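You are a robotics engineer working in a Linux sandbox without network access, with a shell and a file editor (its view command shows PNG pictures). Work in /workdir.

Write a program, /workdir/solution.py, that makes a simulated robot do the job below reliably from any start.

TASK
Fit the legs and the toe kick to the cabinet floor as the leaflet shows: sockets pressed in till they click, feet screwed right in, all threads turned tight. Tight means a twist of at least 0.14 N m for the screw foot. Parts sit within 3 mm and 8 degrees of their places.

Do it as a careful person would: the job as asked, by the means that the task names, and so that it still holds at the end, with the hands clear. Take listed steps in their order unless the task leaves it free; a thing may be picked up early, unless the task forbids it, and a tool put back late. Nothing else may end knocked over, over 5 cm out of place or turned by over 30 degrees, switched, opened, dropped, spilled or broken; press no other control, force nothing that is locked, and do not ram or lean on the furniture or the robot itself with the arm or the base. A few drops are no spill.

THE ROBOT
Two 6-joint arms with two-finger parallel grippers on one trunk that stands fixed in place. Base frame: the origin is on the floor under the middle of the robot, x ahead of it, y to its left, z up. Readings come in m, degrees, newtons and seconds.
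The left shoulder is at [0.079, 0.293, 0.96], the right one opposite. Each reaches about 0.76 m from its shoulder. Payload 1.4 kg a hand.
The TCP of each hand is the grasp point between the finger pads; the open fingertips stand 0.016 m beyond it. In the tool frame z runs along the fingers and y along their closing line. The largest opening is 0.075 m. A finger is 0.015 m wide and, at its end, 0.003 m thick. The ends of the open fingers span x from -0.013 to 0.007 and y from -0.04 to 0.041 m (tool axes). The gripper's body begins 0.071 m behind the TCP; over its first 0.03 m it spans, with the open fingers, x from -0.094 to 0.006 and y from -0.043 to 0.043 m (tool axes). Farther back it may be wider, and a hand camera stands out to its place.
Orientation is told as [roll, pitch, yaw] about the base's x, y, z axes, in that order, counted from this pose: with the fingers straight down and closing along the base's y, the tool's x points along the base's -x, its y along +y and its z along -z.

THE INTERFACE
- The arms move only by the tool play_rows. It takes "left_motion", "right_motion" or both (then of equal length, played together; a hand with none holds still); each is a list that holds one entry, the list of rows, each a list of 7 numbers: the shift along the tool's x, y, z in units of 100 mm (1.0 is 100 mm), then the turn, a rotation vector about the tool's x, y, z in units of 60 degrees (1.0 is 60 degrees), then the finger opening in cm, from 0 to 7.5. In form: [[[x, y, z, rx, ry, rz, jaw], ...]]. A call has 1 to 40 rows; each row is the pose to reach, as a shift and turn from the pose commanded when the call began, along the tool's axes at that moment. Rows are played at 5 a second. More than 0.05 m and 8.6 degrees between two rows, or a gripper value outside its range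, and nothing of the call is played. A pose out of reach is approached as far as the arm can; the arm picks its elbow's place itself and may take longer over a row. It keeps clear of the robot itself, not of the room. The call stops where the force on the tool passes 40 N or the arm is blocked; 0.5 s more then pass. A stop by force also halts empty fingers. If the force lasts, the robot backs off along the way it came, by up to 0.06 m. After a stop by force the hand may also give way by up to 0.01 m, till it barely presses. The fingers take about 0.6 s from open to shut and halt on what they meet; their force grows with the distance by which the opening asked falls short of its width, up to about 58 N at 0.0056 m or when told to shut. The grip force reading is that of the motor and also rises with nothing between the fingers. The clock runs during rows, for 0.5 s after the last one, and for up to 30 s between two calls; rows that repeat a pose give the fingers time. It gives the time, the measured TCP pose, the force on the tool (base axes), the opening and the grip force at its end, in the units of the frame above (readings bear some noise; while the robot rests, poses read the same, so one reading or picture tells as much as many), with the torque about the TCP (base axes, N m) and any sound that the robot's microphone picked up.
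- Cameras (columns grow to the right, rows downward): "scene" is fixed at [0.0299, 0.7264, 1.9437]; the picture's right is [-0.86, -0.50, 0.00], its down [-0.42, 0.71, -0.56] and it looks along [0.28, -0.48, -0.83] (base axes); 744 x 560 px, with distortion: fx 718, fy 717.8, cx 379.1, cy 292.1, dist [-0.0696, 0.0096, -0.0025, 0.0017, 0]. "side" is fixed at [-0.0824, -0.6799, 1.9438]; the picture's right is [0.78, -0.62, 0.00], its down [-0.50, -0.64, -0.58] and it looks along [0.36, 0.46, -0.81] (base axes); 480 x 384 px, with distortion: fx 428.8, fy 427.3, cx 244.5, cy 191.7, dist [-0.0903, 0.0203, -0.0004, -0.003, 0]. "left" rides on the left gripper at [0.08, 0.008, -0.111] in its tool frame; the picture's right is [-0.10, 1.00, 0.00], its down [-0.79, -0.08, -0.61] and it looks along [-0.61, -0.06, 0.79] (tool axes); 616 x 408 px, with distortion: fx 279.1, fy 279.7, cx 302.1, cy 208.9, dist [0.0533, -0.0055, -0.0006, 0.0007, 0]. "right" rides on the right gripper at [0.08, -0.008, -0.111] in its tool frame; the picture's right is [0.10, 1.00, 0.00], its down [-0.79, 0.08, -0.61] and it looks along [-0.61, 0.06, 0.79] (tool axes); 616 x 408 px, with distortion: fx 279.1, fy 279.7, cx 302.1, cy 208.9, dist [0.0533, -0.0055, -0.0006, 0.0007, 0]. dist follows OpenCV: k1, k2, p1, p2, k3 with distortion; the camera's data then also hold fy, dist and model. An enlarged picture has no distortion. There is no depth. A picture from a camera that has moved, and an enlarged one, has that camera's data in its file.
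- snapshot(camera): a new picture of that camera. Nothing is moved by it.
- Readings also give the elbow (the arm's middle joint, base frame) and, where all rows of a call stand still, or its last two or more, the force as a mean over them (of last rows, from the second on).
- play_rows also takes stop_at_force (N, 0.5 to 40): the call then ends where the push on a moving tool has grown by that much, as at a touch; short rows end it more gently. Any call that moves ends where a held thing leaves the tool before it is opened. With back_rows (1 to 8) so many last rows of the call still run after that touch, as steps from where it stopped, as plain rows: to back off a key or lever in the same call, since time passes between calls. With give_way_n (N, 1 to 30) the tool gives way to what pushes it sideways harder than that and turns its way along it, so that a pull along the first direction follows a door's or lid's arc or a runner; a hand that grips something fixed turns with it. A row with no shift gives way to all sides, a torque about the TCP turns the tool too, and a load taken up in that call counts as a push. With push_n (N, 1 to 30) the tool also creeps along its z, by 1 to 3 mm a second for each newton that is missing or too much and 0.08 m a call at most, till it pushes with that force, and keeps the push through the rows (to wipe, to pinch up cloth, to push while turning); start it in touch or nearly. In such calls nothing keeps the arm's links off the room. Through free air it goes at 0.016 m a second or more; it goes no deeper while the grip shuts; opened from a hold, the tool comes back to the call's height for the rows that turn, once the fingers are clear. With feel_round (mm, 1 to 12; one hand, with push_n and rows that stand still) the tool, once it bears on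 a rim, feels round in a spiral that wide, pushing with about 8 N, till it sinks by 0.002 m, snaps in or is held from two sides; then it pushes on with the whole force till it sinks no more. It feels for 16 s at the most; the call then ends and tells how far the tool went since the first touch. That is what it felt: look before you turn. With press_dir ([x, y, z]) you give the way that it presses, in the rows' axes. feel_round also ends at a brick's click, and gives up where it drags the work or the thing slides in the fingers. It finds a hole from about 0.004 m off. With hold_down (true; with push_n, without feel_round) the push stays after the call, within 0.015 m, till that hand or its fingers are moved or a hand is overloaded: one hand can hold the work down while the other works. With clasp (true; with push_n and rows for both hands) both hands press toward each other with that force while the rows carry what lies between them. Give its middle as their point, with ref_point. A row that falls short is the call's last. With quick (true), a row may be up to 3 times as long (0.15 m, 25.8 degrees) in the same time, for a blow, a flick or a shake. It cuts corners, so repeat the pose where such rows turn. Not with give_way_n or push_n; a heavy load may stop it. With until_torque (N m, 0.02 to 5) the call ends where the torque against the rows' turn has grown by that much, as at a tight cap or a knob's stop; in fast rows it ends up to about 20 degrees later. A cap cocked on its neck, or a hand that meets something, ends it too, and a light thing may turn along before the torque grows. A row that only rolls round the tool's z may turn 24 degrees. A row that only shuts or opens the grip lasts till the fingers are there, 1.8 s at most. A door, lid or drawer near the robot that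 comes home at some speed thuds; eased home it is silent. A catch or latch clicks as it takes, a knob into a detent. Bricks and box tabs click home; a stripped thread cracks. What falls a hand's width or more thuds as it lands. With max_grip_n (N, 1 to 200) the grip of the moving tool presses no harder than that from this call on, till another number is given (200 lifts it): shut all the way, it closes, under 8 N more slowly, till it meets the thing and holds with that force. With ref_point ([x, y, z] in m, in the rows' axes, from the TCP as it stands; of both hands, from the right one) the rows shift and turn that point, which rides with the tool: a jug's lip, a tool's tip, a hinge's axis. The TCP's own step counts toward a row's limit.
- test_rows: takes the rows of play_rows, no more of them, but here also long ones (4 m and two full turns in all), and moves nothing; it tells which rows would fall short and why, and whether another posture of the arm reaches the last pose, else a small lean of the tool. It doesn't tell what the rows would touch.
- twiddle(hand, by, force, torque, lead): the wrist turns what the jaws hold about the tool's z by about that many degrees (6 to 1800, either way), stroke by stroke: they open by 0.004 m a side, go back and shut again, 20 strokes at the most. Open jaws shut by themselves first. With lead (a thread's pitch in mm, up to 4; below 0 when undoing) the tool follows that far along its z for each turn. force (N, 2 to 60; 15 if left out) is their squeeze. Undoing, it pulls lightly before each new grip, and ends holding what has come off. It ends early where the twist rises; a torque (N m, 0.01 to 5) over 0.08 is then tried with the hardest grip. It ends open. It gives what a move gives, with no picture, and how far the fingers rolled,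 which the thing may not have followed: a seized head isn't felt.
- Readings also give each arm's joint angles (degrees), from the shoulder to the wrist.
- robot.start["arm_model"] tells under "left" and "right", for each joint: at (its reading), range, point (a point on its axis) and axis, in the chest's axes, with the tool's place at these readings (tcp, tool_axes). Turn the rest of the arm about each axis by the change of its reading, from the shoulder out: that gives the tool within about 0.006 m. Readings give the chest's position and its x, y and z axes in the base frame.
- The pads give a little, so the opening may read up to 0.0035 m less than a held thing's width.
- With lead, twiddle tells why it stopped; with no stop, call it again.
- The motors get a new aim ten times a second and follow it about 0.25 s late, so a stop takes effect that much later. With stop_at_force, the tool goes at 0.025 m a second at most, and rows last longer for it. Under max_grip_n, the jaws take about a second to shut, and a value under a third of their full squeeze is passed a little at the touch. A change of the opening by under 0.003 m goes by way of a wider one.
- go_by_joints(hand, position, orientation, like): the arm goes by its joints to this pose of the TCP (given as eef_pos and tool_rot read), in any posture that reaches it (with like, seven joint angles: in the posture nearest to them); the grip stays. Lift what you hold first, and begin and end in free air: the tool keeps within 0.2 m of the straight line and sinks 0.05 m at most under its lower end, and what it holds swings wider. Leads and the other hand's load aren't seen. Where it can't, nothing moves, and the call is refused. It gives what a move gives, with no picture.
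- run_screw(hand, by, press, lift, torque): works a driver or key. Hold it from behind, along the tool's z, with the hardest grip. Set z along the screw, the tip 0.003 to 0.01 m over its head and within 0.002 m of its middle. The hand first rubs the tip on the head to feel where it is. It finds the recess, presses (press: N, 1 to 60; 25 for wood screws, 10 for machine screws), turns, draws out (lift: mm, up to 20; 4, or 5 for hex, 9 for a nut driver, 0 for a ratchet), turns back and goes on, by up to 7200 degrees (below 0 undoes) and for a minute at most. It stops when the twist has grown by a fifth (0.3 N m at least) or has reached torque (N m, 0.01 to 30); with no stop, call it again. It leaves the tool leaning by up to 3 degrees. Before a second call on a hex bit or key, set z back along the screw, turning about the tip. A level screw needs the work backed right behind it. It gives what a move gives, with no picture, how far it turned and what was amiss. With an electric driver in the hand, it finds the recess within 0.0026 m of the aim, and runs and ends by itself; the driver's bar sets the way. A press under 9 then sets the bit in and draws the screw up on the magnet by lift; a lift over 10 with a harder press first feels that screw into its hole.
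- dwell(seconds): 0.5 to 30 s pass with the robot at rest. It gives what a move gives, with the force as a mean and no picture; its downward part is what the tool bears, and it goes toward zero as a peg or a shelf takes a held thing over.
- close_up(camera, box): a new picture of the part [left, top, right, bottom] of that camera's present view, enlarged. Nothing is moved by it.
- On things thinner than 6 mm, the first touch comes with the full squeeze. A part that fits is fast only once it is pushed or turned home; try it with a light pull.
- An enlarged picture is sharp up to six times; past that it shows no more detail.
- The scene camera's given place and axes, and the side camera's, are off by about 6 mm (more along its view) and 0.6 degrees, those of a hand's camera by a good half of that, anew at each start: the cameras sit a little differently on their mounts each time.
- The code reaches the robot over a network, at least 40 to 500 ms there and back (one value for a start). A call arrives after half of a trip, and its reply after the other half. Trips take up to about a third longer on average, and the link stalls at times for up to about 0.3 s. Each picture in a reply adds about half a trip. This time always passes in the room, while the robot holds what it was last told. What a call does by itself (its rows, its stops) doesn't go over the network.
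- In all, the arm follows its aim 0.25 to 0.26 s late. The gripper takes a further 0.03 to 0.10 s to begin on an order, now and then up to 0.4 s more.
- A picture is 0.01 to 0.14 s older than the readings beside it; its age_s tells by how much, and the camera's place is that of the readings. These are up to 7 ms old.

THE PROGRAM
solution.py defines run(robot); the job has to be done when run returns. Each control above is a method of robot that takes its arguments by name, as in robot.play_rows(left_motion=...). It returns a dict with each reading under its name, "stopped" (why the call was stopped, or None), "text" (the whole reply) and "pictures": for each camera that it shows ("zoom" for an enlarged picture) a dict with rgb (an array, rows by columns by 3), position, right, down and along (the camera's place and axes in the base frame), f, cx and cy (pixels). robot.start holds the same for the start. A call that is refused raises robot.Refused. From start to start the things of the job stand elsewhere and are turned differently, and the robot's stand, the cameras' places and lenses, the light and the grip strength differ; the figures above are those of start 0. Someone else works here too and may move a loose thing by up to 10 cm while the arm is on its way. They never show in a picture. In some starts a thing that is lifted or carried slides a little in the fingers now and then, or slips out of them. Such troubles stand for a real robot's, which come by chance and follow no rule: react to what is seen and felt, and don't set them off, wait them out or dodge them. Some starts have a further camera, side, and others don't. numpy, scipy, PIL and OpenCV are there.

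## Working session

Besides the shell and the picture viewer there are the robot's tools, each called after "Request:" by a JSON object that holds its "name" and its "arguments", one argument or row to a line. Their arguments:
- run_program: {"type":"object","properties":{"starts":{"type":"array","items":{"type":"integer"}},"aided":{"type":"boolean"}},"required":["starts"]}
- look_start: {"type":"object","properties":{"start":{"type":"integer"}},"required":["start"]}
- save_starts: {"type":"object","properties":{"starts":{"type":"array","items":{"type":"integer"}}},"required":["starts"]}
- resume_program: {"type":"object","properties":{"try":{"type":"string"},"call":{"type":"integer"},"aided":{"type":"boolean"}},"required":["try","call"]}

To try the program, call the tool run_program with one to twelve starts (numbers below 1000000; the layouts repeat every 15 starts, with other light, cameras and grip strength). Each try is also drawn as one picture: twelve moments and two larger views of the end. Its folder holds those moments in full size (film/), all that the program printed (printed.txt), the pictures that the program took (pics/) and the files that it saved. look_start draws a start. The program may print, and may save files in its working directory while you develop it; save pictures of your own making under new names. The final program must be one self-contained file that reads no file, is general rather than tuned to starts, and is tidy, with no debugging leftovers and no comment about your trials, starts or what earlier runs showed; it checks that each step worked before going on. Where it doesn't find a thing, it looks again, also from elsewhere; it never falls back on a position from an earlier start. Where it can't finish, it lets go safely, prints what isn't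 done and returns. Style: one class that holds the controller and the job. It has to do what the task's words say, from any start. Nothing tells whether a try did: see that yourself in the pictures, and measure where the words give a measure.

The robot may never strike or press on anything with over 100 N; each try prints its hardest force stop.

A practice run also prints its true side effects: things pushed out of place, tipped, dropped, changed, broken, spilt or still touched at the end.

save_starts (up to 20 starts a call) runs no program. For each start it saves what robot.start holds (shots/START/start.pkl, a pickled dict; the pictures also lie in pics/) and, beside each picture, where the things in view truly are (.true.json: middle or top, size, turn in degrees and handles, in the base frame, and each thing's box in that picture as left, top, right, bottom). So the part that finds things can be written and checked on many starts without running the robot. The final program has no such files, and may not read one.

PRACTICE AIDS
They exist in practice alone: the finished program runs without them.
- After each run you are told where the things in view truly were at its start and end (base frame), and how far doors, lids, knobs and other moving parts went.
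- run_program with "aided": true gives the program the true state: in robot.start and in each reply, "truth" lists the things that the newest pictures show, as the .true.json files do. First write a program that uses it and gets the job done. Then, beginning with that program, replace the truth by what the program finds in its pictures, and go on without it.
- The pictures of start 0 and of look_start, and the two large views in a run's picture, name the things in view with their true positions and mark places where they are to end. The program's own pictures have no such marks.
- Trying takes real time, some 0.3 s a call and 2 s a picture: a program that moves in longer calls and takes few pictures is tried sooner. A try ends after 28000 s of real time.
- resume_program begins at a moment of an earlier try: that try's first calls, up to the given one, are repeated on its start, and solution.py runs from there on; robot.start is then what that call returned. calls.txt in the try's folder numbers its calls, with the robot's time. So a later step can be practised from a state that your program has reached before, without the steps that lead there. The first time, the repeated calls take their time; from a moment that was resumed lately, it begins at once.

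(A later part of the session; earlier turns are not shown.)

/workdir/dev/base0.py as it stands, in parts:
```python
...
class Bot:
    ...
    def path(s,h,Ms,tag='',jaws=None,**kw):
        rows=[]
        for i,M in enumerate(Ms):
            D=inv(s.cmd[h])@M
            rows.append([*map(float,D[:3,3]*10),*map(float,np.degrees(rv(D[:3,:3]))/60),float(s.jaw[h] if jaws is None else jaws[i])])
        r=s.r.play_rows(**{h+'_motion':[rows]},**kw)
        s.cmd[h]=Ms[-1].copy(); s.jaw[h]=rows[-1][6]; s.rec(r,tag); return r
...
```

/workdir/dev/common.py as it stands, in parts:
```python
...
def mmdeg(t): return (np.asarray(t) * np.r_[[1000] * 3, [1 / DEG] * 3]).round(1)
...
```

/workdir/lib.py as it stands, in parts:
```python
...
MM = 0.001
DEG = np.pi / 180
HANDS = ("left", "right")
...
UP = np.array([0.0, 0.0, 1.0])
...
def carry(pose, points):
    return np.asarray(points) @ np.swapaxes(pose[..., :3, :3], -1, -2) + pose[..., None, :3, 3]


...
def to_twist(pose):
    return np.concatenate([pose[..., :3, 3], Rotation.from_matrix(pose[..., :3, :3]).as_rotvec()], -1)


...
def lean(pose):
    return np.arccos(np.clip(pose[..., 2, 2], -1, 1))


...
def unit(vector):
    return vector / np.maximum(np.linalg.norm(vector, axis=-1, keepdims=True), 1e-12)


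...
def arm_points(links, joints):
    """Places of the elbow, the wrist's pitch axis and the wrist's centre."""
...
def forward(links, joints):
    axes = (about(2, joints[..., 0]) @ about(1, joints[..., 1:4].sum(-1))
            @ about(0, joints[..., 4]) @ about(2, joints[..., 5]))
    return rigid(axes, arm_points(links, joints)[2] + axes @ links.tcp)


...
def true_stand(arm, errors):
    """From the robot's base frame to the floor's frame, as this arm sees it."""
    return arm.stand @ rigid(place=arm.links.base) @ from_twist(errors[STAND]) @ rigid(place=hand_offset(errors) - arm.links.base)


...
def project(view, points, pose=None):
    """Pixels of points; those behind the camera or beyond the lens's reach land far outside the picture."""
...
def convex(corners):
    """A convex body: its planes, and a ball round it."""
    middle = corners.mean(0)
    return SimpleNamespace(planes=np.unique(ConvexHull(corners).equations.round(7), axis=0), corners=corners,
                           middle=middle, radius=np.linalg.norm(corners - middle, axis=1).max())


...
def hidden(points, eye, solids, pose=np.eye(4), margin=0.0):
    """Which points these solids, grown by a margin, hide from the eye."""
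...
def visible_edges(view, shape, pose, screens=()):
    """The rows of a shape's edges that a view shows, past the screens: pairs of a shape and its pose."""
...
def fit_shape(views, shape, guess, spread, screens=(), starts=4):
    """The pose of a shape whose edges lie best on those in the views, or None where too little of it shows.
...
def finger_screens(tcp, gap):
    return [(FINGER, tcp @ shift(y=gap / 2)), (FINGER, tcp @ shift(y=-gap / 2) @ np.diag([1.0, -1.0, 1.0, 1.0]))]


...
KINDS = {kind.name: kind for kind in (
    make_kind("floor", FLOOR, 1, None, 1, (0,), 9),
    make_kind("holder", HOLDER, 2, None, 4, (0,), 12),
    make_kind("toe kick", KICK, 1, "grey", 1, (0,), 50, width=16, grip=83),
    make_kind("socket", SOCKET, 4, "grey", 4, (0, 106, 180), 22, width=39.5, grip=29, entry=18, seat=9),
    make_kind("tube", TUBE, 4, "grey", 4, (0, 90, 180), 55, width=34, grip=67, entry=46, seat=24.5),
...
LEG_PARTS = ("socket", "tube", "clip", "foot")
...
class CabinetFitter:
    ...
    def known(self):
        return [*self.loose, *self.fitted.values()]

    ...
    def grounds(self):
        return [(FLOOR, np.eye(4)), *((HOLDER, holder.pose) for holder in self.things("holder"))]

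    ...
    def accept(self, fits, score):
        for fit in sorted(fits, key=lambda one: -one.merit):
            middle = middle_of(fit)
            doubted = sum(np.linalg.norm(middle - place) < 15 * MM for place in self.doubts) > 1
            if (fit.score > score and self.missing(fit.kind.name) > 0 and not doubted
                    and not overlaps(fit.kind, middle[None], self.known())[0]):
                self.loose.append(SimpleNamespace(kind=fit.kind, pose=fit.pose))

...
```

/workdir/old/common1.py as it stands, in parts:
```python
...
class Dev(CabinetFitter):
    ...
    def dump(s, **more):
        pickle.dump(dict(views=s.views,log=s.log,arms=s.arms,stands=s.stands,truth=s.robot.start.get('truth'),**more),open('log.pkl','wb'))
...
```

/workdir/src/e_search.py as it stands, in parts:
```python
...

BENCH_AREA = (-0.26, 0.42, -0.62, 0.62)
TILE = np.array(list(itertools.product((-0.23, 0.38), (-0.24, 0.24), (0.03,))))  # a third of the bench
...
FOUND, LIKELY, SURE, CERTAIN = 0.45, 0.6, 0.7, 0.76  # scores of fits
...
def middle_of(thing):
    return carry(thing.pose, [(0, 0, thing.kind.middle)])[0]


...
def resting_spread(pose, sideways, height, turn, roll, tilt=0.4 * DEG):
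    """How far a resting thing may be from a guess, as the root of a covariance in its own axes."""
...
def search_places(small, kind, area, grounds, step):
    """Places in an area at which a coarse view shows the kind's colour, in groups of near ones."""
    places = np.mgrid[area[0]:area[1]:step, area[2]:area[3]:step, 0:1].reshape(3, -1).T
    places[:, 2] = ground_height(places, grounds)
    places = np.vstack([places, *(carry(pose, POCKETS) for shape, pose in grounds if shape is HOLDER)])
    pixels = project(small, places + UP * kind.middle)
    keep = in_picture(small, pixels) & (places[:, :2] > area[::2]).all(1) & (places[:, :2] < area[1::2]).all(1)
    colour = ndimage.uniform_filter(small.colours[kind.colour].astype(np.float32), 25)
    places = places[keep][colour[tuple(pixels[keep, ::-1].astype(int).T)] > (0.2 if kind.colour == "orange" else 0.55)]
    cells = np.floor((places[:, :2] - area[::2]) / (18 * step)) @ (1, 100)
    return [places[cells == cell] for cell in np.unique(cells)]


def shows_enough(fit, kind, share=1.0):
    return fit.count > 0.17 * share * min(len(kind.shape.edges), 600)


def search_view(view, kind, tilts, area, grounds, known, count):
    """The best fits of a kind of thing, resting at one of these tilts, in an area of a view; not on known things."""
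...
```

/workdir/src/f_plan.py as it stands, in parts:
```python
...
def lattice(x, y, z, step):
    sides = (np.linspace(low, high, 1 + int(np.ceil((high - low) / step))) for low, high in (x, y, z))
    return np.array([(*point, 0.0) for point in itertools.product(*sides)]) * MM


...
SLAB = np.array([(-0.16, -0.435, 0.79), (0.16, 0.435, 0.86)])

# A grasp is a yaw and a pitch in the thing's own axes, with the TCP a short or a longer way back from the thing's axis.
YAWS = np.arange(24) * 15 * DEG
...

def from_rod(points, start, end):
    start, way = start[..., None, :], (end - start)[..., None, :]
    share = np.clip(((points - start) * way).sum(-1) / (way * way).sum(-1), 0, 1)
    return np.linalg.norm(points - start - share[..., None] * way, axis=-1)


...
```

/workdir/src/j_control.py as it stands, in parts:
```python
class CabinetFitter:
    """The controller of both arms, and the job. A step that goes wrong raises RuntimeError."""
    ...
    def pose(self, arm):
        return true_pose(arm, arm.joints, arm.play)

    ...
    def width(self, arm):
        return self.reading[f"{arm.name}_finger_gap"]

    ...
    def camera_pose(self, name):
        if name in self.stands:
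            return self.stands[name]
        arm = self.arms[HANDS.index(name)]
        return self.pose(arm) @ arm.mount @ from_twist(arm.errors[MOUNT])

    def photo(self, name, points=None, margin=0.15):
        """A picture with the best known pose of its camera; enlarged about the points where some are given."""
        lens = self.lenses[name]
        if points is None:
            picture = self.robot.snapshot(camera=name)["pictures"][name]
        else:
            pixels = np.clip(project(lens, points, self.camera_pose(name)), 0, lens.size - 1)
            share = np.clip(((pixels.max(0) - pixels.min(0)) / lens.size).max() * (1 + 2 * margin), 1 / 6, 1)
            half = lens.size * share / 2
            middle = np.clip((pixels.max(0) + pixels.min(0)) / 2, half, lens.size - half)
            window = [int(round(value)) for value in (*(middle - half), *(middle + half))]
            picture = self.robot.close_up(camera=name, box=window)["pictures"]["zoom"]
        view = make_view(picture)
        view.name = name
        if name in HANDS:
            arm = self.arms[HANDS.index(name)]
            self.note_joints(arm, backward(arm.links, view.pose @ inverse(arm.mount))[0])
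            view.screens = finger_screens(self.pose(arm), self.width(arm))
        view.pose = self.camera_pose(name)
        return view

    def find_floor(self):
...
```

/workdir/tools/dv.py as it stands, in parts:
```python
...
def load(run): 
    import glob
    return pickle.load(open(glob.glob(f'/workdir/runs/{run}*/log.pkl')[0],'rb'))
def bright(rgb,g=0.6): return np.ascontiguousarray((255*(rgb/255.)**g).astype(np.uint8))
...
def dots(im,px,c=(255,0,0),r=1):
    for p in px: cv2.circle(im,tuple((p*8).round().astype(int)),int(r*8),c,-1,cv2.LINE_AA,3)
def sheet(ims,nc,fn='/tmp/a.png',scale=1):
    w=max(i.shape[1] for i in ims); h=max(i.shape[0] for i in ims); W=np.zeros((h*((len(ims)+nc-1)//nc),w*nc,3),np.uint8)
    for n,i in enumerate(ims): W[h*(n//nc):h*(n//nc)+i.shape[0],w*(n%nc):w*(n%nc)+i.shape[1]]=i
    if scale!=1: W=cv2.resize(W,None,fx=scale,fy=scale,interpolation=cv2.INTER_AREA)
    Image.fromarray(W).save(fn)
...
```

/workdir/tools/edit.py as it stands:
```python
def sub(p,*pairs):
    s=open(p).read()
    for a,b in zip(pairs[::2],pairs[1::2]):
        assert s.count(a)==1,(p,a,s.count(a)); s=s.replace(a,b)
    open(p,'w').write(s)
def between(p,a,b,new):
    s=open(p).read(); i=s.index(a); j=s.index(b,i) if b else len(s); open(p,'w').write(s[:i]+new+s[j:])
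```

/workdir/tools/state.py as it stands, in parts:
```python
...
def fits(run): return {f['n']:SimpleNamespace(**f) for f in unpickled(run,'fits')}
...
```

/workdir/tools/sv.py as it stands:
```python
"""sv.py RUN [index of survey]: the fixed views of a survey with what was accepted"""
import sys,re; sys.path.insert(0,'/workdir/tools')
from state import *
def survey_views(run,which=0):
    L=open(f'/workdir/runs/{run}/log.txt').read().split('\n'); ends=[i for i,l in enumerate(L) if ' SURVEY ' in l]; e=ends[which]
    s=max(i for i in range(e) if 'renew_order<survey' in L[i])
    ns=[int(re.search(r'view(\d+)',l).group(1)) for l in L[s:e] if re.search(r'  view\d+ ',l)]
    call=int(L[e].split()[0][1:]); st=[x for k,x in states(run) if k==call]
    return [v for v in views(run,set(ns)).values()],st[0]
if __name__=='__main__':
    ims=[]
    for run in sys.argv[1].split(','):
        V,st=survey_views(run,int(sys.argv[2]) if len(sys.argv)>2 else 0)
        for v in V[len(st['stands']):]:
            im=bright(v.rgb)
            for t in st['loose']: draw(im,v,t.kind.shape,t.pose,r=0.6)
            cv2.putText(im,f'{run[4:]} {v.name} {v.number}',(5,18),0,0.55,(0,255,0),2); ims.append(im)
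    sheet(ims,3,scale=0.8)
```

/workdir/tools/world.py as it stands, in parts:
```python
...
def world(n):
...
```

```bash
cd /workdir; export OMP_NUM_THREADS=1 OPENBLAS_NUM_THREADS=1; cp -r src old/src_1810; cat > /tmp/ed.py <<'E'
import sys; sys.path.insert(0,'/workdir/tools')
from edit import *
sub('src/f_plan.py','''# A grasp is a yaw''','''HAND_ROOM = lattice((-100, 95), (-46, 46), (-206, -71), 200)[:, :3]

# A grasp is a yaw''',
'''def from_rod(points, start, end):''','''def robot_shape(arm, links=True):
    """Bodies that take in the robot's slab and an arm's foot, and also its links and its gripper's body."""
    corners = [arm.links.base - 0.1 * UP, arm.links.base, *(arm_points(arm.links, arm.joints) if links else ())]
    ball = 52 * MM * unit(lattice((-1, 1), (-1, 1), (-1, 1), 1)[::2, :3] + 1e-9)
    bodies = [np.array(list(itertools.product(*SLAB.T))), *(np.vstack([a + ball, b + ball]) for a, b in zip(corners, corners[1:]))]
    bodies += [carry(forward(arm.links, arm.joints), HAND_ROOM)] * links
    return SimpleNamespace(solids=[convex(body) for body in bodies]), true_stand(arm, arm.errors)


def from_rod(points, start, end):''')
sub('src/j_control.py','''            view.screens = finger_screens(self.pose(arm), self.width(arm))
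        view.pose = self.camera_pose(name)
        return view
''','''        view.pose, view.screens = self.camera_pose(name), self.camera_screens(name)
        return view

    def camera_screens(self, name):
        """What stands in a camera's way, other than the things of the job."""
        screens = [self.fixtures["leaflet"]] if "leaflet" in self.fixtures else []
        for arm in self.arms:
            screens += [robot_shape(arm, arm.name != name), *finger_screens(self.pose(arm), self.width(arm))]
        return screens
''')
sub('src/e_search.py','BENCH_AREA = (-0.26, 0.42, -0.62, 0.62)','BENCH_AREA = (-0.2, 0.39, -0.53, 0.58)',
'''    cells = np.floor(''','''    for screen, pose in small.screens:
        places = places[~hidden(places + UP * kind.middle, small.pose[:3, 3], screen.solids, pose)]
    cells = np.floor(''')
E
python3 /tmp/ed.py; ./build.sh; cat > tools/sv_stats.py <<'E'
import sys,time; sys.path.insert(0,'/workdir/tools')
from sv import *
import world, lib
def fitter(run,st):
    f=CabinetFitter(SimpleNamespace(start=pickle.load(open(f'/workdir/runs/{run}/start.pkl','rb')))); vars(f).update(st); return f
if __name__=='__main__':
  for n in map(int,sys.argv[1].split(',')):
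    run=f'018_start{n}'; V,st=survey_views(run); V=[v for v in V[2:] if v.name not in HANDS]; f=fitter(run,st); _,T=world.world(n%15)
    for v in V: v.screens=f.camera_screens(v.name)
    f.loose=[t for t in f.loose if t.kind.large]; t0=time.process_time(); out=[]
    for name in LEG_PARTS:
        kind=KINDS[name]; fits=[]
        for tilts in (kind.tilts[:1],kind.tilts[1:]):
            for v in V if tilts else ():
                for x in search_view(v,kind,tilts,BENCH_AREA,f.grounds(),f.known(),9): x.view=v; fits.append(x)
            if tilts==kind.tilts[:1]: f.accept(fits,CERTAIN)
        fits.sort(key=lambda x:-x.merit); seen=[]
        for x in fits:
            if x.score<0.5 or any(np.linalg.norm(middle_of(x)-middle_of(y))<0.012 and abs(lean(x.pose)-lean(y.pose))<0.3 for y in seen): continue
            seen.append(x); d,t=min(((np.linalg.norm((middle_of(t)-middle_of(x))[:2]),t) for t in T if t.kind is kind),key=lambda e:e[0])
            ok=d<0.02 and abs(lean(x.pose)/DEG-t.tilt)<15
            f0=f.loose; f.loose=[y for y in f0 if np.linalg.norm(middle_of(x)-middle_of(y))>0.012]; sc={}
            for v in V:
                sp=resting_spread(x.pose,2*MM,2*MM,5*DEG,20*DEG*(name=='tube')); y=fit_shape([v],kind.shape,x.pose,sp,[*f.grounds()[:1],*f.screens()],2)
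                if y and shows_enough(y,kind,0.7): sc[v.name]=max(sc.get(v.name,0),round(float(y.score),2))
            f.loose=f0; out.append((name,ok,round(lean(x.pose)/DEG),(middle_of(x)*1000).round().astype(int).tolist(),round(float(x.score),2),round(float(x.rough),2),sc,round(d*1000)))
    pickle.dump((out,[(t.kind.name,t.tilt,middle_of(t)) for t in T]),open(f'/tmp/sv{n}.pkl','wb')); print(n,'%.0fs'%(time.process_time()-t0),flush=True)
E
(timeout 550 python3 tools/sv_stats.py 30,31,32,33,34,35 & timeout 550 python3 tools/sv_stats.py 36,38,39,41,42,43; wait)
cat > /tmp/t3.py <<'E'
import pickle,glob,numpy as np
for fn in sorted(glob.glob('/tmp/sv*.pkl')):
    out,T=pickle.load(open(fn,'rb')); print(fn)
    for o in out:
        s=sorted(o[6].values())
        if (not o[1] and o[4]>=0.58) or (o[1] and (o[4]<0.72 or o[2]>20 or (len(s)>1 and s[0]<0.55))): print('   ',*o)
    for k,tilt,m in T:
        if k in('socket','tube','clip','foot') and not any(o[1] and o[0]==k and np.linalg.norm(np.array(o[3][:2])-m[:2]*1000)<20 for o in out): print('    MISSED',k,tilt,(m*1000).round())
E
python3 /tmp/t3.py
```

```text
36 55s
30 70s
38 41s
31 58s
32 29s
39 80s
41 34s
33 67s
42 48s
34 64s
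43 45s
35 76s
/tmp/sv30.pkl
    socket True 0 [-113, 244, 21] 0.67 0.46 {'scene': 0.63, 'side': 0.67} 1
    socket True 0 [-128, 455, 22] 0.66 0.5 {'scene': 0.66, 'side': 0.57} 1
    tube False 90 [183, 289, 17] 0.69 0.39 {'scene': 0.69, 'side': 0.2} 36
    tube True 90 [41, 179, 16] 0.68 0.47 {'scene': 0.77, 'side': 0.27} 13
    tube True 89 [54, 166, 35] 0.69 0.48 {'scene': 0.81, 'side': 0.76} 10
    foot False 64 [299, -1, 23] 0.74 0.47 {'scene': 0.77, 'side': 0.3} 272
    foot False 58 [-54, -216, 53] 0.7 0.45 {'scene': 0.36, 'side': 0.73} 41
    foot False 58 [-122, -203, 28] 0.67 0.51 {'scene': 0.29, 'side': 0.74} 105
    foot True 0 [-12, -248, 56] 0.63 0.62 {'scene': 0.64, 'side': 0.36} 13
    foot False 58 [6, -215, 51] 0.63 0.46 {'scene': 0.37, 'side': 0.65} 44
    foot False 91 [-109, -238, 27] 0.6 0.47 {'scene': 0.47, 'side': 0.64} 84
/tmp/sv31.pkl
    socket True 0 [-130, -333, 21] 0.69 0.53 {'scene': 0.7} 1
    socket True 0 [-120, -239, 22] 0.69 0.54 {'scene': 0.69} 1
    socket True 0 [-120, 338, 22] 0.65 0.45 {'scene': 0.66, 'side': 0.49} 1
    socket True 0 [-112, 252, 22] 0.62 0.43 {'scene': 0.62} 1
    tube False 0 [159, -244, 55] 0.6 0.4 {'scene': 0.19, 'side': 0.61} 478
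    tube False 90 [236, -31, 18] 0.58 0.34 {'scene': 0.58} 284
    foot False 90 [-198, 33, 29] 0.71 0.45 {'scene': 0.63} 326
    foot False 60 [256, -26, 26] 0.65 0.42 {'scene': 0.55} 247
    foot False 91 [127, 197, 26] 0.62 0.39 {'scene': 0.34, 'side': 0.7} 449
    foot False 90 [-201, 11, 27] 0.59 0.41 {'scene': 0.59} 310
    foot False 91 [137, 179, 26] 0.58 0.45 {'scene': 0.4, 'side': 0.58} 436
    foot True 0 [6, -241, 55] 0.54 0.59 {'scene': 0.56} 17
/tmp/sv32.pkl
    socket True 0 [-160, -272, 22] 0.71 0.46 {'scene': 0.72, 'side': 0.63} 1
    socket True 0 [-118, -355, 22] 0.7 0.58 {'scene': 0.67, 'side': 0.7} 1
    socket True 0 [-165, -285, 22] 0.53 0.33 {'scene': 0.41, 'side': 0.52} 14
    foot False 60 [275, -37, 26] 0.79 0.44 {'scene': 0.79, 'side': 0.66} 366
    foot False 59 [272, 22, 28] 0.73 0.46 {'scene': 0.87, 'side': 0.68} 423
    foot True 0 [65, -364, 57] 0.66 0.55 {'scene': 0.26, 'side': 0.67} 12
    foot False 0 [64, -335, 56] 0.64 0.53 {'scene': 0.66, 'side': 0.14} 22
    foot False 58 [70, -358, 51] 0.63 0.58 {'scene': 0.34, 'side': 0.65} 4
/tmp/sv33.pkl
    socket True 0 [-144, 271, 21] 0.7 0.44 {'scene': 0.7, 'side': 0.5} 2
    socket True 0 [-94, -227, 22] 0.61 0.43 {'scene': 0.62} 2
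    tube True 90 [176, 271, 17] 0.86 0.51 {'scene': 0.82, 'side': 0.86} 9
    tube True 90 [298, 208, 18] 0.81 0.49 {'side': 0.81} 8
    tube False 90 [161, 27, 18] 0.61 0.47 {'scene': 0.6, 'side': 0.63} 171
    tube False 0 [103, 464, 54] 0.58 0.34 {'side': 0.57, 'scene': 0.26} 28
    tube False 180 [314, 89, 38] 0.58 0.5 {'scene': 0.34, 'side': 0.58} 88
    foot False 61 [116, 100, 43] 0.69 0.48 {'scene': 0.18, 'side': 0.69} 337
    foot False 61 [116, 8, 43] 0.68 0.46 {'scene': 0.07, 'side': 0.68} 246
    foot False 60 [127, 79, 26] 0.65 0.47 {'scene': 0.15, 'side': 0.75} 317
    foot False 0 [81, -212, 56] 0.62 0.53 {'scene': 0.14, 'side': 0.63} 26
    foot False 60 [127, -9, 26] 0.62 0.46 {'scene': 0.19, 'side': 0.75} 230
    foot True 0 [6, -257, 57] 0.62 0.59 {'scene': 0.63} 14
    foot False 60 [117, 134, 44] 0.59 0.45 {'scene': 0.13, 'side': 0.59} 371
    foot False 60 [2, -248, 51] 0.59 0.55 {'scene': 0.6} 4
    foot False 60 [128, 117, 26] 0.58 0.45 {'scene': 0.12, 'side': 0.6} 355
    foot False 180 [95, -248, 35] 0.58 0.46 {'scene': 0.51, 'side': 0.58} 12
    foot True 0 [93, -249, 57] 0.57 0.58 {'scene': 0.58, 'side': 0.25} 13
/tmp/sv34.pkl
    socket True 0 [-140, 238, 22] 0.68 0.43 {'scene': 0.68, 'side': 0.68} 1
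    foot True 61 [-94, -324, 25] 0.72 0.51 {'scene': 0.83, 'side': 0.67} 11
    foot False 64 [79, 252, 49] 0.71 0.48 {'scene': 0.16, 'side': 0.72} 570
    foot False 64 [-10, 252, 49] 0.69 0.44 {'scene': 0.17, 'side': 0.71} 585
    foot True 0 [-146, -329, 30] 0.68 0.62 {'scene': 0.73, 'side': 0.61} 2
    foot False 69 [137, -51, 22] 0.69 0.44 {'scene': 0.28, 'side': 0.72} 261
    foot False 64 [15, 252, 49] 0.65 0.44 {'scene': 0.13, 'side': 0.65} 585
    foot False 63 [-3, 4, 44] 0.64 0.43 {'scene': 0.15, 'side': 0.64} 342
    foot False 180 [-163, -362, 10] 0.61 0.44 {'scene': 0.41, 'side': 0.61} 36
    foot False 62 [-144, -316, 25] 0.58 0.56 {'side': 0.4, 'scene': 0.6} 15
    foot False 58 [-168, -267, 27] 0.58 0.44 {'scene': 0.24, 'side': 0.59} 68
    foot False 68 [-150, 249, 24] 0.6 0.44 {'scene': 0.33, 'side': 0.67} 580
/tmp/sv35.pkl
    socket True 0 [-141, -357, 22] 0.67 0.49 {'scene': 0.67} 0
    socket True 0 [-115, 378, 22] 0.65 0.5 {'scene': 0.65, 'side': 0.86} 1
    socket True 0 [-157, -250, 22] 0.64 0.52 {'scene': 0.65} 1
    socket True 0 [-114, 247, 22] 0.63 0.49 {'scene': 0.64} 2
    tube False 89 [21, -426, 20] 0.62 0.45 {'side': 0.47, 'scene': 0.22} 684
    tube False 90 [189, -17, 18] 0.59 0.42 {'side': 0.61} 257
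    foot False 180 [-149, -489, 11] 0.64 0.48 {'side': 0.64, 'scene': 0.21} 50
    foot False 59 [176, -27, 28] 0.64 0.44 {'side': 0.64} 251
    foot True 0 [78, -256, 57] 0.61 0.59 {'scene': 0.62, 'side': 0.31} 15
    foot False 57 [-113, 352, 28] 0.6 0.48 {'scene': 0.26, 'side': 0.61} 608
    foot True 1 [-9, -255, 56] 0.57 0.62 {'scene': 0.6, 'side': 0.21} 19
/tmp/sv36.pkl
    socket True 0 [-133, -349, 23] 0.66 0.41 {'scene': 0.66} 1
    socket True 0 [-137, -434, 22] 0.64 0.41 {'scene': 0.64} 0
    tube True 90 [150, 467, 13] 0.84 0.42 {'scene': 0.84, 'side': 0.83} 15
    tube False 0 [62, 234, 79] 0.68 0.64 {'scene': 0.38, 'side': 0.68} 21
    tube False 89 [325, -146, 20] 0.69 0.42 {'side': 0.69, 'scene': 0.42} 345
    tube False 90 [161, -26, 18] 0.64 0.46 {'side': 0.66} 245
    tube False 0 [84, 230, 78] 0.62 0.51 {'scene': 0.68, 'side': 0.22} 26
    foot False 90 [84, 270, 52] 0.81 0.41 {'scene': 0.17} 342
    foot False 61 [211, -2, 25] 0.78 0.41 {'scene': 0.75} 54
    foot False 58 [0, -199, 28] 0.69 0.44 {'scene': 0.64, 'side': 0.79} 223
    foot False 61 [211, 35, 26] 0.66 0.44 {'scene': 0.61} 76
    foot False 65 [49, -410, 23] 0.63 0.46 {'scene': 0.35, 'side': 0.51} 58
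    foot False 59 [66, -239, 50] 0.61 0.47 {'scene': 0.26, 'side': 0.61} 146
    foot False 61 [211, -49, 26] 0.61 0.43 {'scene': 0.69} 55
    foot False 63 [19, -401, 26] 0.58 0.46 {'scene': 0.36, 'side': 0.6} 86
/tmp/sv38.pkl
    socket True 0 [-137, 346, 23] 0.71 0.49 {'scene': 0.65, 'side': 0.71} 2
    socket True 0 [-129, 251, 22] 0.69 0.43 {'scene': 0.69, 'side': 0.71} 2
    socket True 0 [-135, -271, 22] 0.66 0.45 {'scene': 0.67} 1
    socket True 0 [-134, -378, 21] 0.66 0.44 {'scene': 0.66} 1
    tube False 92 [310, -111, 18] 0.65 0.41 {'scene': 0.33, 'side': 0.68} 382
    tube False 93 [311, -146, 17] 0.62 0.42 {'scene': 0.51, 'side': 0.63} 416
    foot True 0 [2, -331, 56] 0.74 0.42 {'scene': 0.75, 'side': 0.2} 14
    foot True 61 [150, -308, 24] 0.7 0.49 {'scene': 0.69, 'side': 0.7} 9
    foot True 0 [-20, -339, 57] 0.65 0.61 {'scene': 0.29, 'side': 0.67} 12
    foot False 58 [-33, -216, 52] 0.65 0.52 {'scene': 0.23, 'side': 0.69} 116
    foot False 56 [71, -225, 53] 0.62 0.43 {'scene': 0.18, 'side': 0.67} 109
    foot True 58 [129, -319, 28] 0.52 0.37 {'scene': 0.54, 'side': 0.37} 16
/tmp/sv39.pkl
    socket True 0 [-102, 240, 22] 0.71 0.49 {'scene': 0.6, 'side': 0.71} 1
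    socket True 0 [-134, -351, 21] 0.7 0.53 {'scene': 0.7, 'side': 0.7} 3
    socket True 0 [-161, -221, 24] 0.7 0.49 {'scene': 0.7, 'side': 0.69} 2
    tube True 0 [13, 269, 78] 0.71 0.57 {'scene': 0.73, 'side': 0.2} 18
    tube False 90 [-18, -392, 43] 0.62 0.44 {'scene': 0.33, 'side': 0.63} 653
    tube False 87 [84, -427, 21] 0.61 0.47 {'scene': 0.29, 'side': 0.54} 693
    tube False 89 [-19, -436, 17] 0.62 0.45 {'scene': 0.41, 'side': 0.6} 698
    tube False 91 [176, -10, 18] 0.61 0.46 {'side': 0.63} 325
    tube True 0 [-9, 275, 79] 0.59 0.59 {'scene': 0.35, 'side': 0.63} 16
    tube False 90 [-5, -434, 16] 0.59 0.49 {'scene': 0.33, 'side': 0.59} 695
    foot True 0 [42, -446, 32] 0.68 0.67 {'scene': 0.69, 'side': 0.63} 2
    foot False 180 [54, -492, 11] 0.65 0.51 {'scene': 0.27, 'side': 0.65} 48
    foot False 62 [160, -27, 25] 0.63 0.49 {'side': 0.61} 280
    foot False 65 [75, 579, 24] 0.64 0.45 {'scene': 0.26, 'side': 0.64} 837
    foot False 58 [46, -456, 27] 0.59 0.51 {'scene': 0.36, 'side': 0.6} 11
    foot False 180 [20, -478, 10] 0.58 0.49 {'scene': 0.59, 'side': 0.16} 40
    foot False 62 [162, 9, 26] 0.58 0.55 {'side': 0.57} 315
    foot False 57 [321, -425, 28] 0.58 0.49 {'side': 0.61, 'scene': 0.33} 9
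/tmp/sv41.pkl
    socket True 0 [-122, 241, 22] 0.69 0.47 {'scene': 0.53, 'side': 0.69} 1
    socket False 106 [167, -151, 22] 0.69 0.4 {'scene': 0.26, 'side': 0.71} 304
    socket True 0 [-125, -232, 22] 0.68 0.44 {'side': 0.68} 2
    socket True 0 [-105, 397, 22] 0.68 0.45 {'scene': 0.53, 'side': 0.69} 1
    foot False 68 [150, -97, 23] 0.89 0.46 {'scene': 0.27, 'side': 0.94} 205
    foot False 67 [147, -20, 23] 0.88 0.49 {'scene': 0.29, 'side': 0.94} 282
    foot False 90 [266, 263, 27] 0.8 0.39 {'side': 0.1} 569
    foot False 67 [-24, -38, 43] 0.74 0.45 {'scene': 0.72, 'side': 0.17} 332
    foot False 61 [-64, -448, 26] 0.68 0.55 {'scene': 0.68, 'side': 0.45} 14
    foot False 67 [-23, -3, 42] 0.65 0.44 {'scene': 0.5, 'side': 0.17} 361
    foot False 58 [307, -87, 27] 0.62 0.41 {'scene': 0.63, 'side': 0.26} 248
    foot False 58 [-142, 204, 29] 0.61 0.41 {'scene': 0.66, 'side': 0.3} 598
    foot False 60 [-80, -461, 26] 0.6 0.56 {'scene': 0.24, 'side': 0.61} 8
    foot False 58 [169, -299, 27] 0.59 0.58 {'scene': 0.35, 'side': 0.6} 12
/tmp/sv42.pkl
    foot True 1 [59, -218, 56] 0.65 0.56 {'scene': 0.69, 'side': 0.2} 19
    foot True 0 [-31, -224, 55] 0.64 0.59 {'scene': 0.68, 'side': 0.3} 18
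    foot False 59 [-85, -438, 25] 0.64 0.55 {'scene': 0.33, 'side': 0.64} 9
    foot False 180 [-70, -467, 10] 0.62 0.43 {'scene': 0.62, 'side': 0.32} 31
    foot True 0 [-10, -246, 57] 0.55 0.51 {'scene': 0.1, 'side': 0.55} 15
/tmp/sv43.pkl
    socket True 0 [-110, -363, 22] 0.7 0.5 {'side': 0.7} 1
    socket True 0 [-110, -257, 22] 0.69 0.46 {'side': 0.7} 2
    tube True 88 [26, 162, 36] 0.79 0.52 {'scene': 0.81, 'side': 0.77} 10
    tube True 90 [32, 177, 16] 0.79 0.43 {'scene': 0.83, 'side': 0.38} 7
    foot False 64 [141, -218, 24] 0.86 0.4 {'scene': 0.22, 'side': 0.88} 157
    foot True 0 [-86, -454, 33] 0.66 0.61 {'scene': 0.62, 'side': 0.66} 2
    foot False 66 [49, 255, 48] 0.65 0.45 {'scene': 0.18, 'side': 0.67} 295
    foot False 180 [-104, -483, 10] 0.63 0.48 {'scene': 0.24, 'side': 0.64} 36
    foot False 60 [56, 175, 43] 0.63 0.42 {'scene': 0.17, 'side': 0.63} 239
```

```bash
cd /workdir; export OMP_NUM_THREADS=1 OPENBLAS_NUM_THREADS=1; cat > /tmp/t4.py <<'E'
import sys,time; sys.path.insert(0,'/workdir/tools')
from sv_stats import *
ims=[]
for n,place in ((41,(150,-97)),(43,(141,-218)),(32,(275,-37)),(36,(211,-2)),(30,(299,-1)),(34,(79,252)),(39,(42,-446)),(35,(-141,-357))):
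    run=f'018_start{n}'; V,st=survey_views(run); V=[v for v in V[2:] if v.name not in HANDS]; f=fitter(run,st)
    for v in V: v.screens=f.camera_screens(v.name)
    f.loose=[t for t in f.loose if t.kind.large]; p=np.array(place)*MM; kind=KINDS['socket' if n==35 else 'foot']; fits=[]
    for v in V:
        for x in search_view(v,kind,kind.tilts,(p[0]-.03,p[0]+.03,p[1]-.03,p[1]+.03),f.grounds(),f.known(),4): x.view=v; fits.append(x)
    x=max(fits,key=lambda x:x.score); v=x.view; c=project(v,middle_of(x)[None])[0]; k=int(0.06*v.focal[0]/np.linalg.norm(v.pose[:3,3]-middle_of(x)))
    s=150/k; M=np.array([[s,0,150-s*c[0]],[0,s,150-s*c[1]]]); im=cv2.warpAffine(bright(v.rgb),M,(300,300),flags=cv2.INTER_CUBIC); raw=im.copy()
    rows=visible_edges(v,kind.shape,x.pose,f.screens()); dots(im,project(v,carry(x.pose,kind.shape.edges[rows,:3]))*s+M[:,2],r=1)
    cv2.putText(im,f'{n} {v.name} {x.score:.2f} n{x.count} px{k/60:.2f}',(5,18),0,0.5,(0,255,0),1); ims+=[im,raw]
    print(n,mmdeg(to_twist(f.fixtures['leaflet'][1])))
sheet(ims,6)
E
timeout 300 python3 /tmp/t4.py
```

```text
41 [312.87   1.15   2.09   0.03   0.26   0.06]
43 [280.   0.   0.   0.   0.   0.]
32 [295.87 -15.66   4.77   0.02   1.28  -0.1 ]
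36 [312.66   0.71   2.88  -0.03   0.19   0.04]
30 [280.   0.   0.   0.   0.   0.]
34 [318.33  -5.76   3.32  -0.05  -0.35  -0.14]
39 [310.72  -0.22  -0.56   0.02   0.06   0.02]
35 [280.   0.   0.   0.   0.   0.]
```

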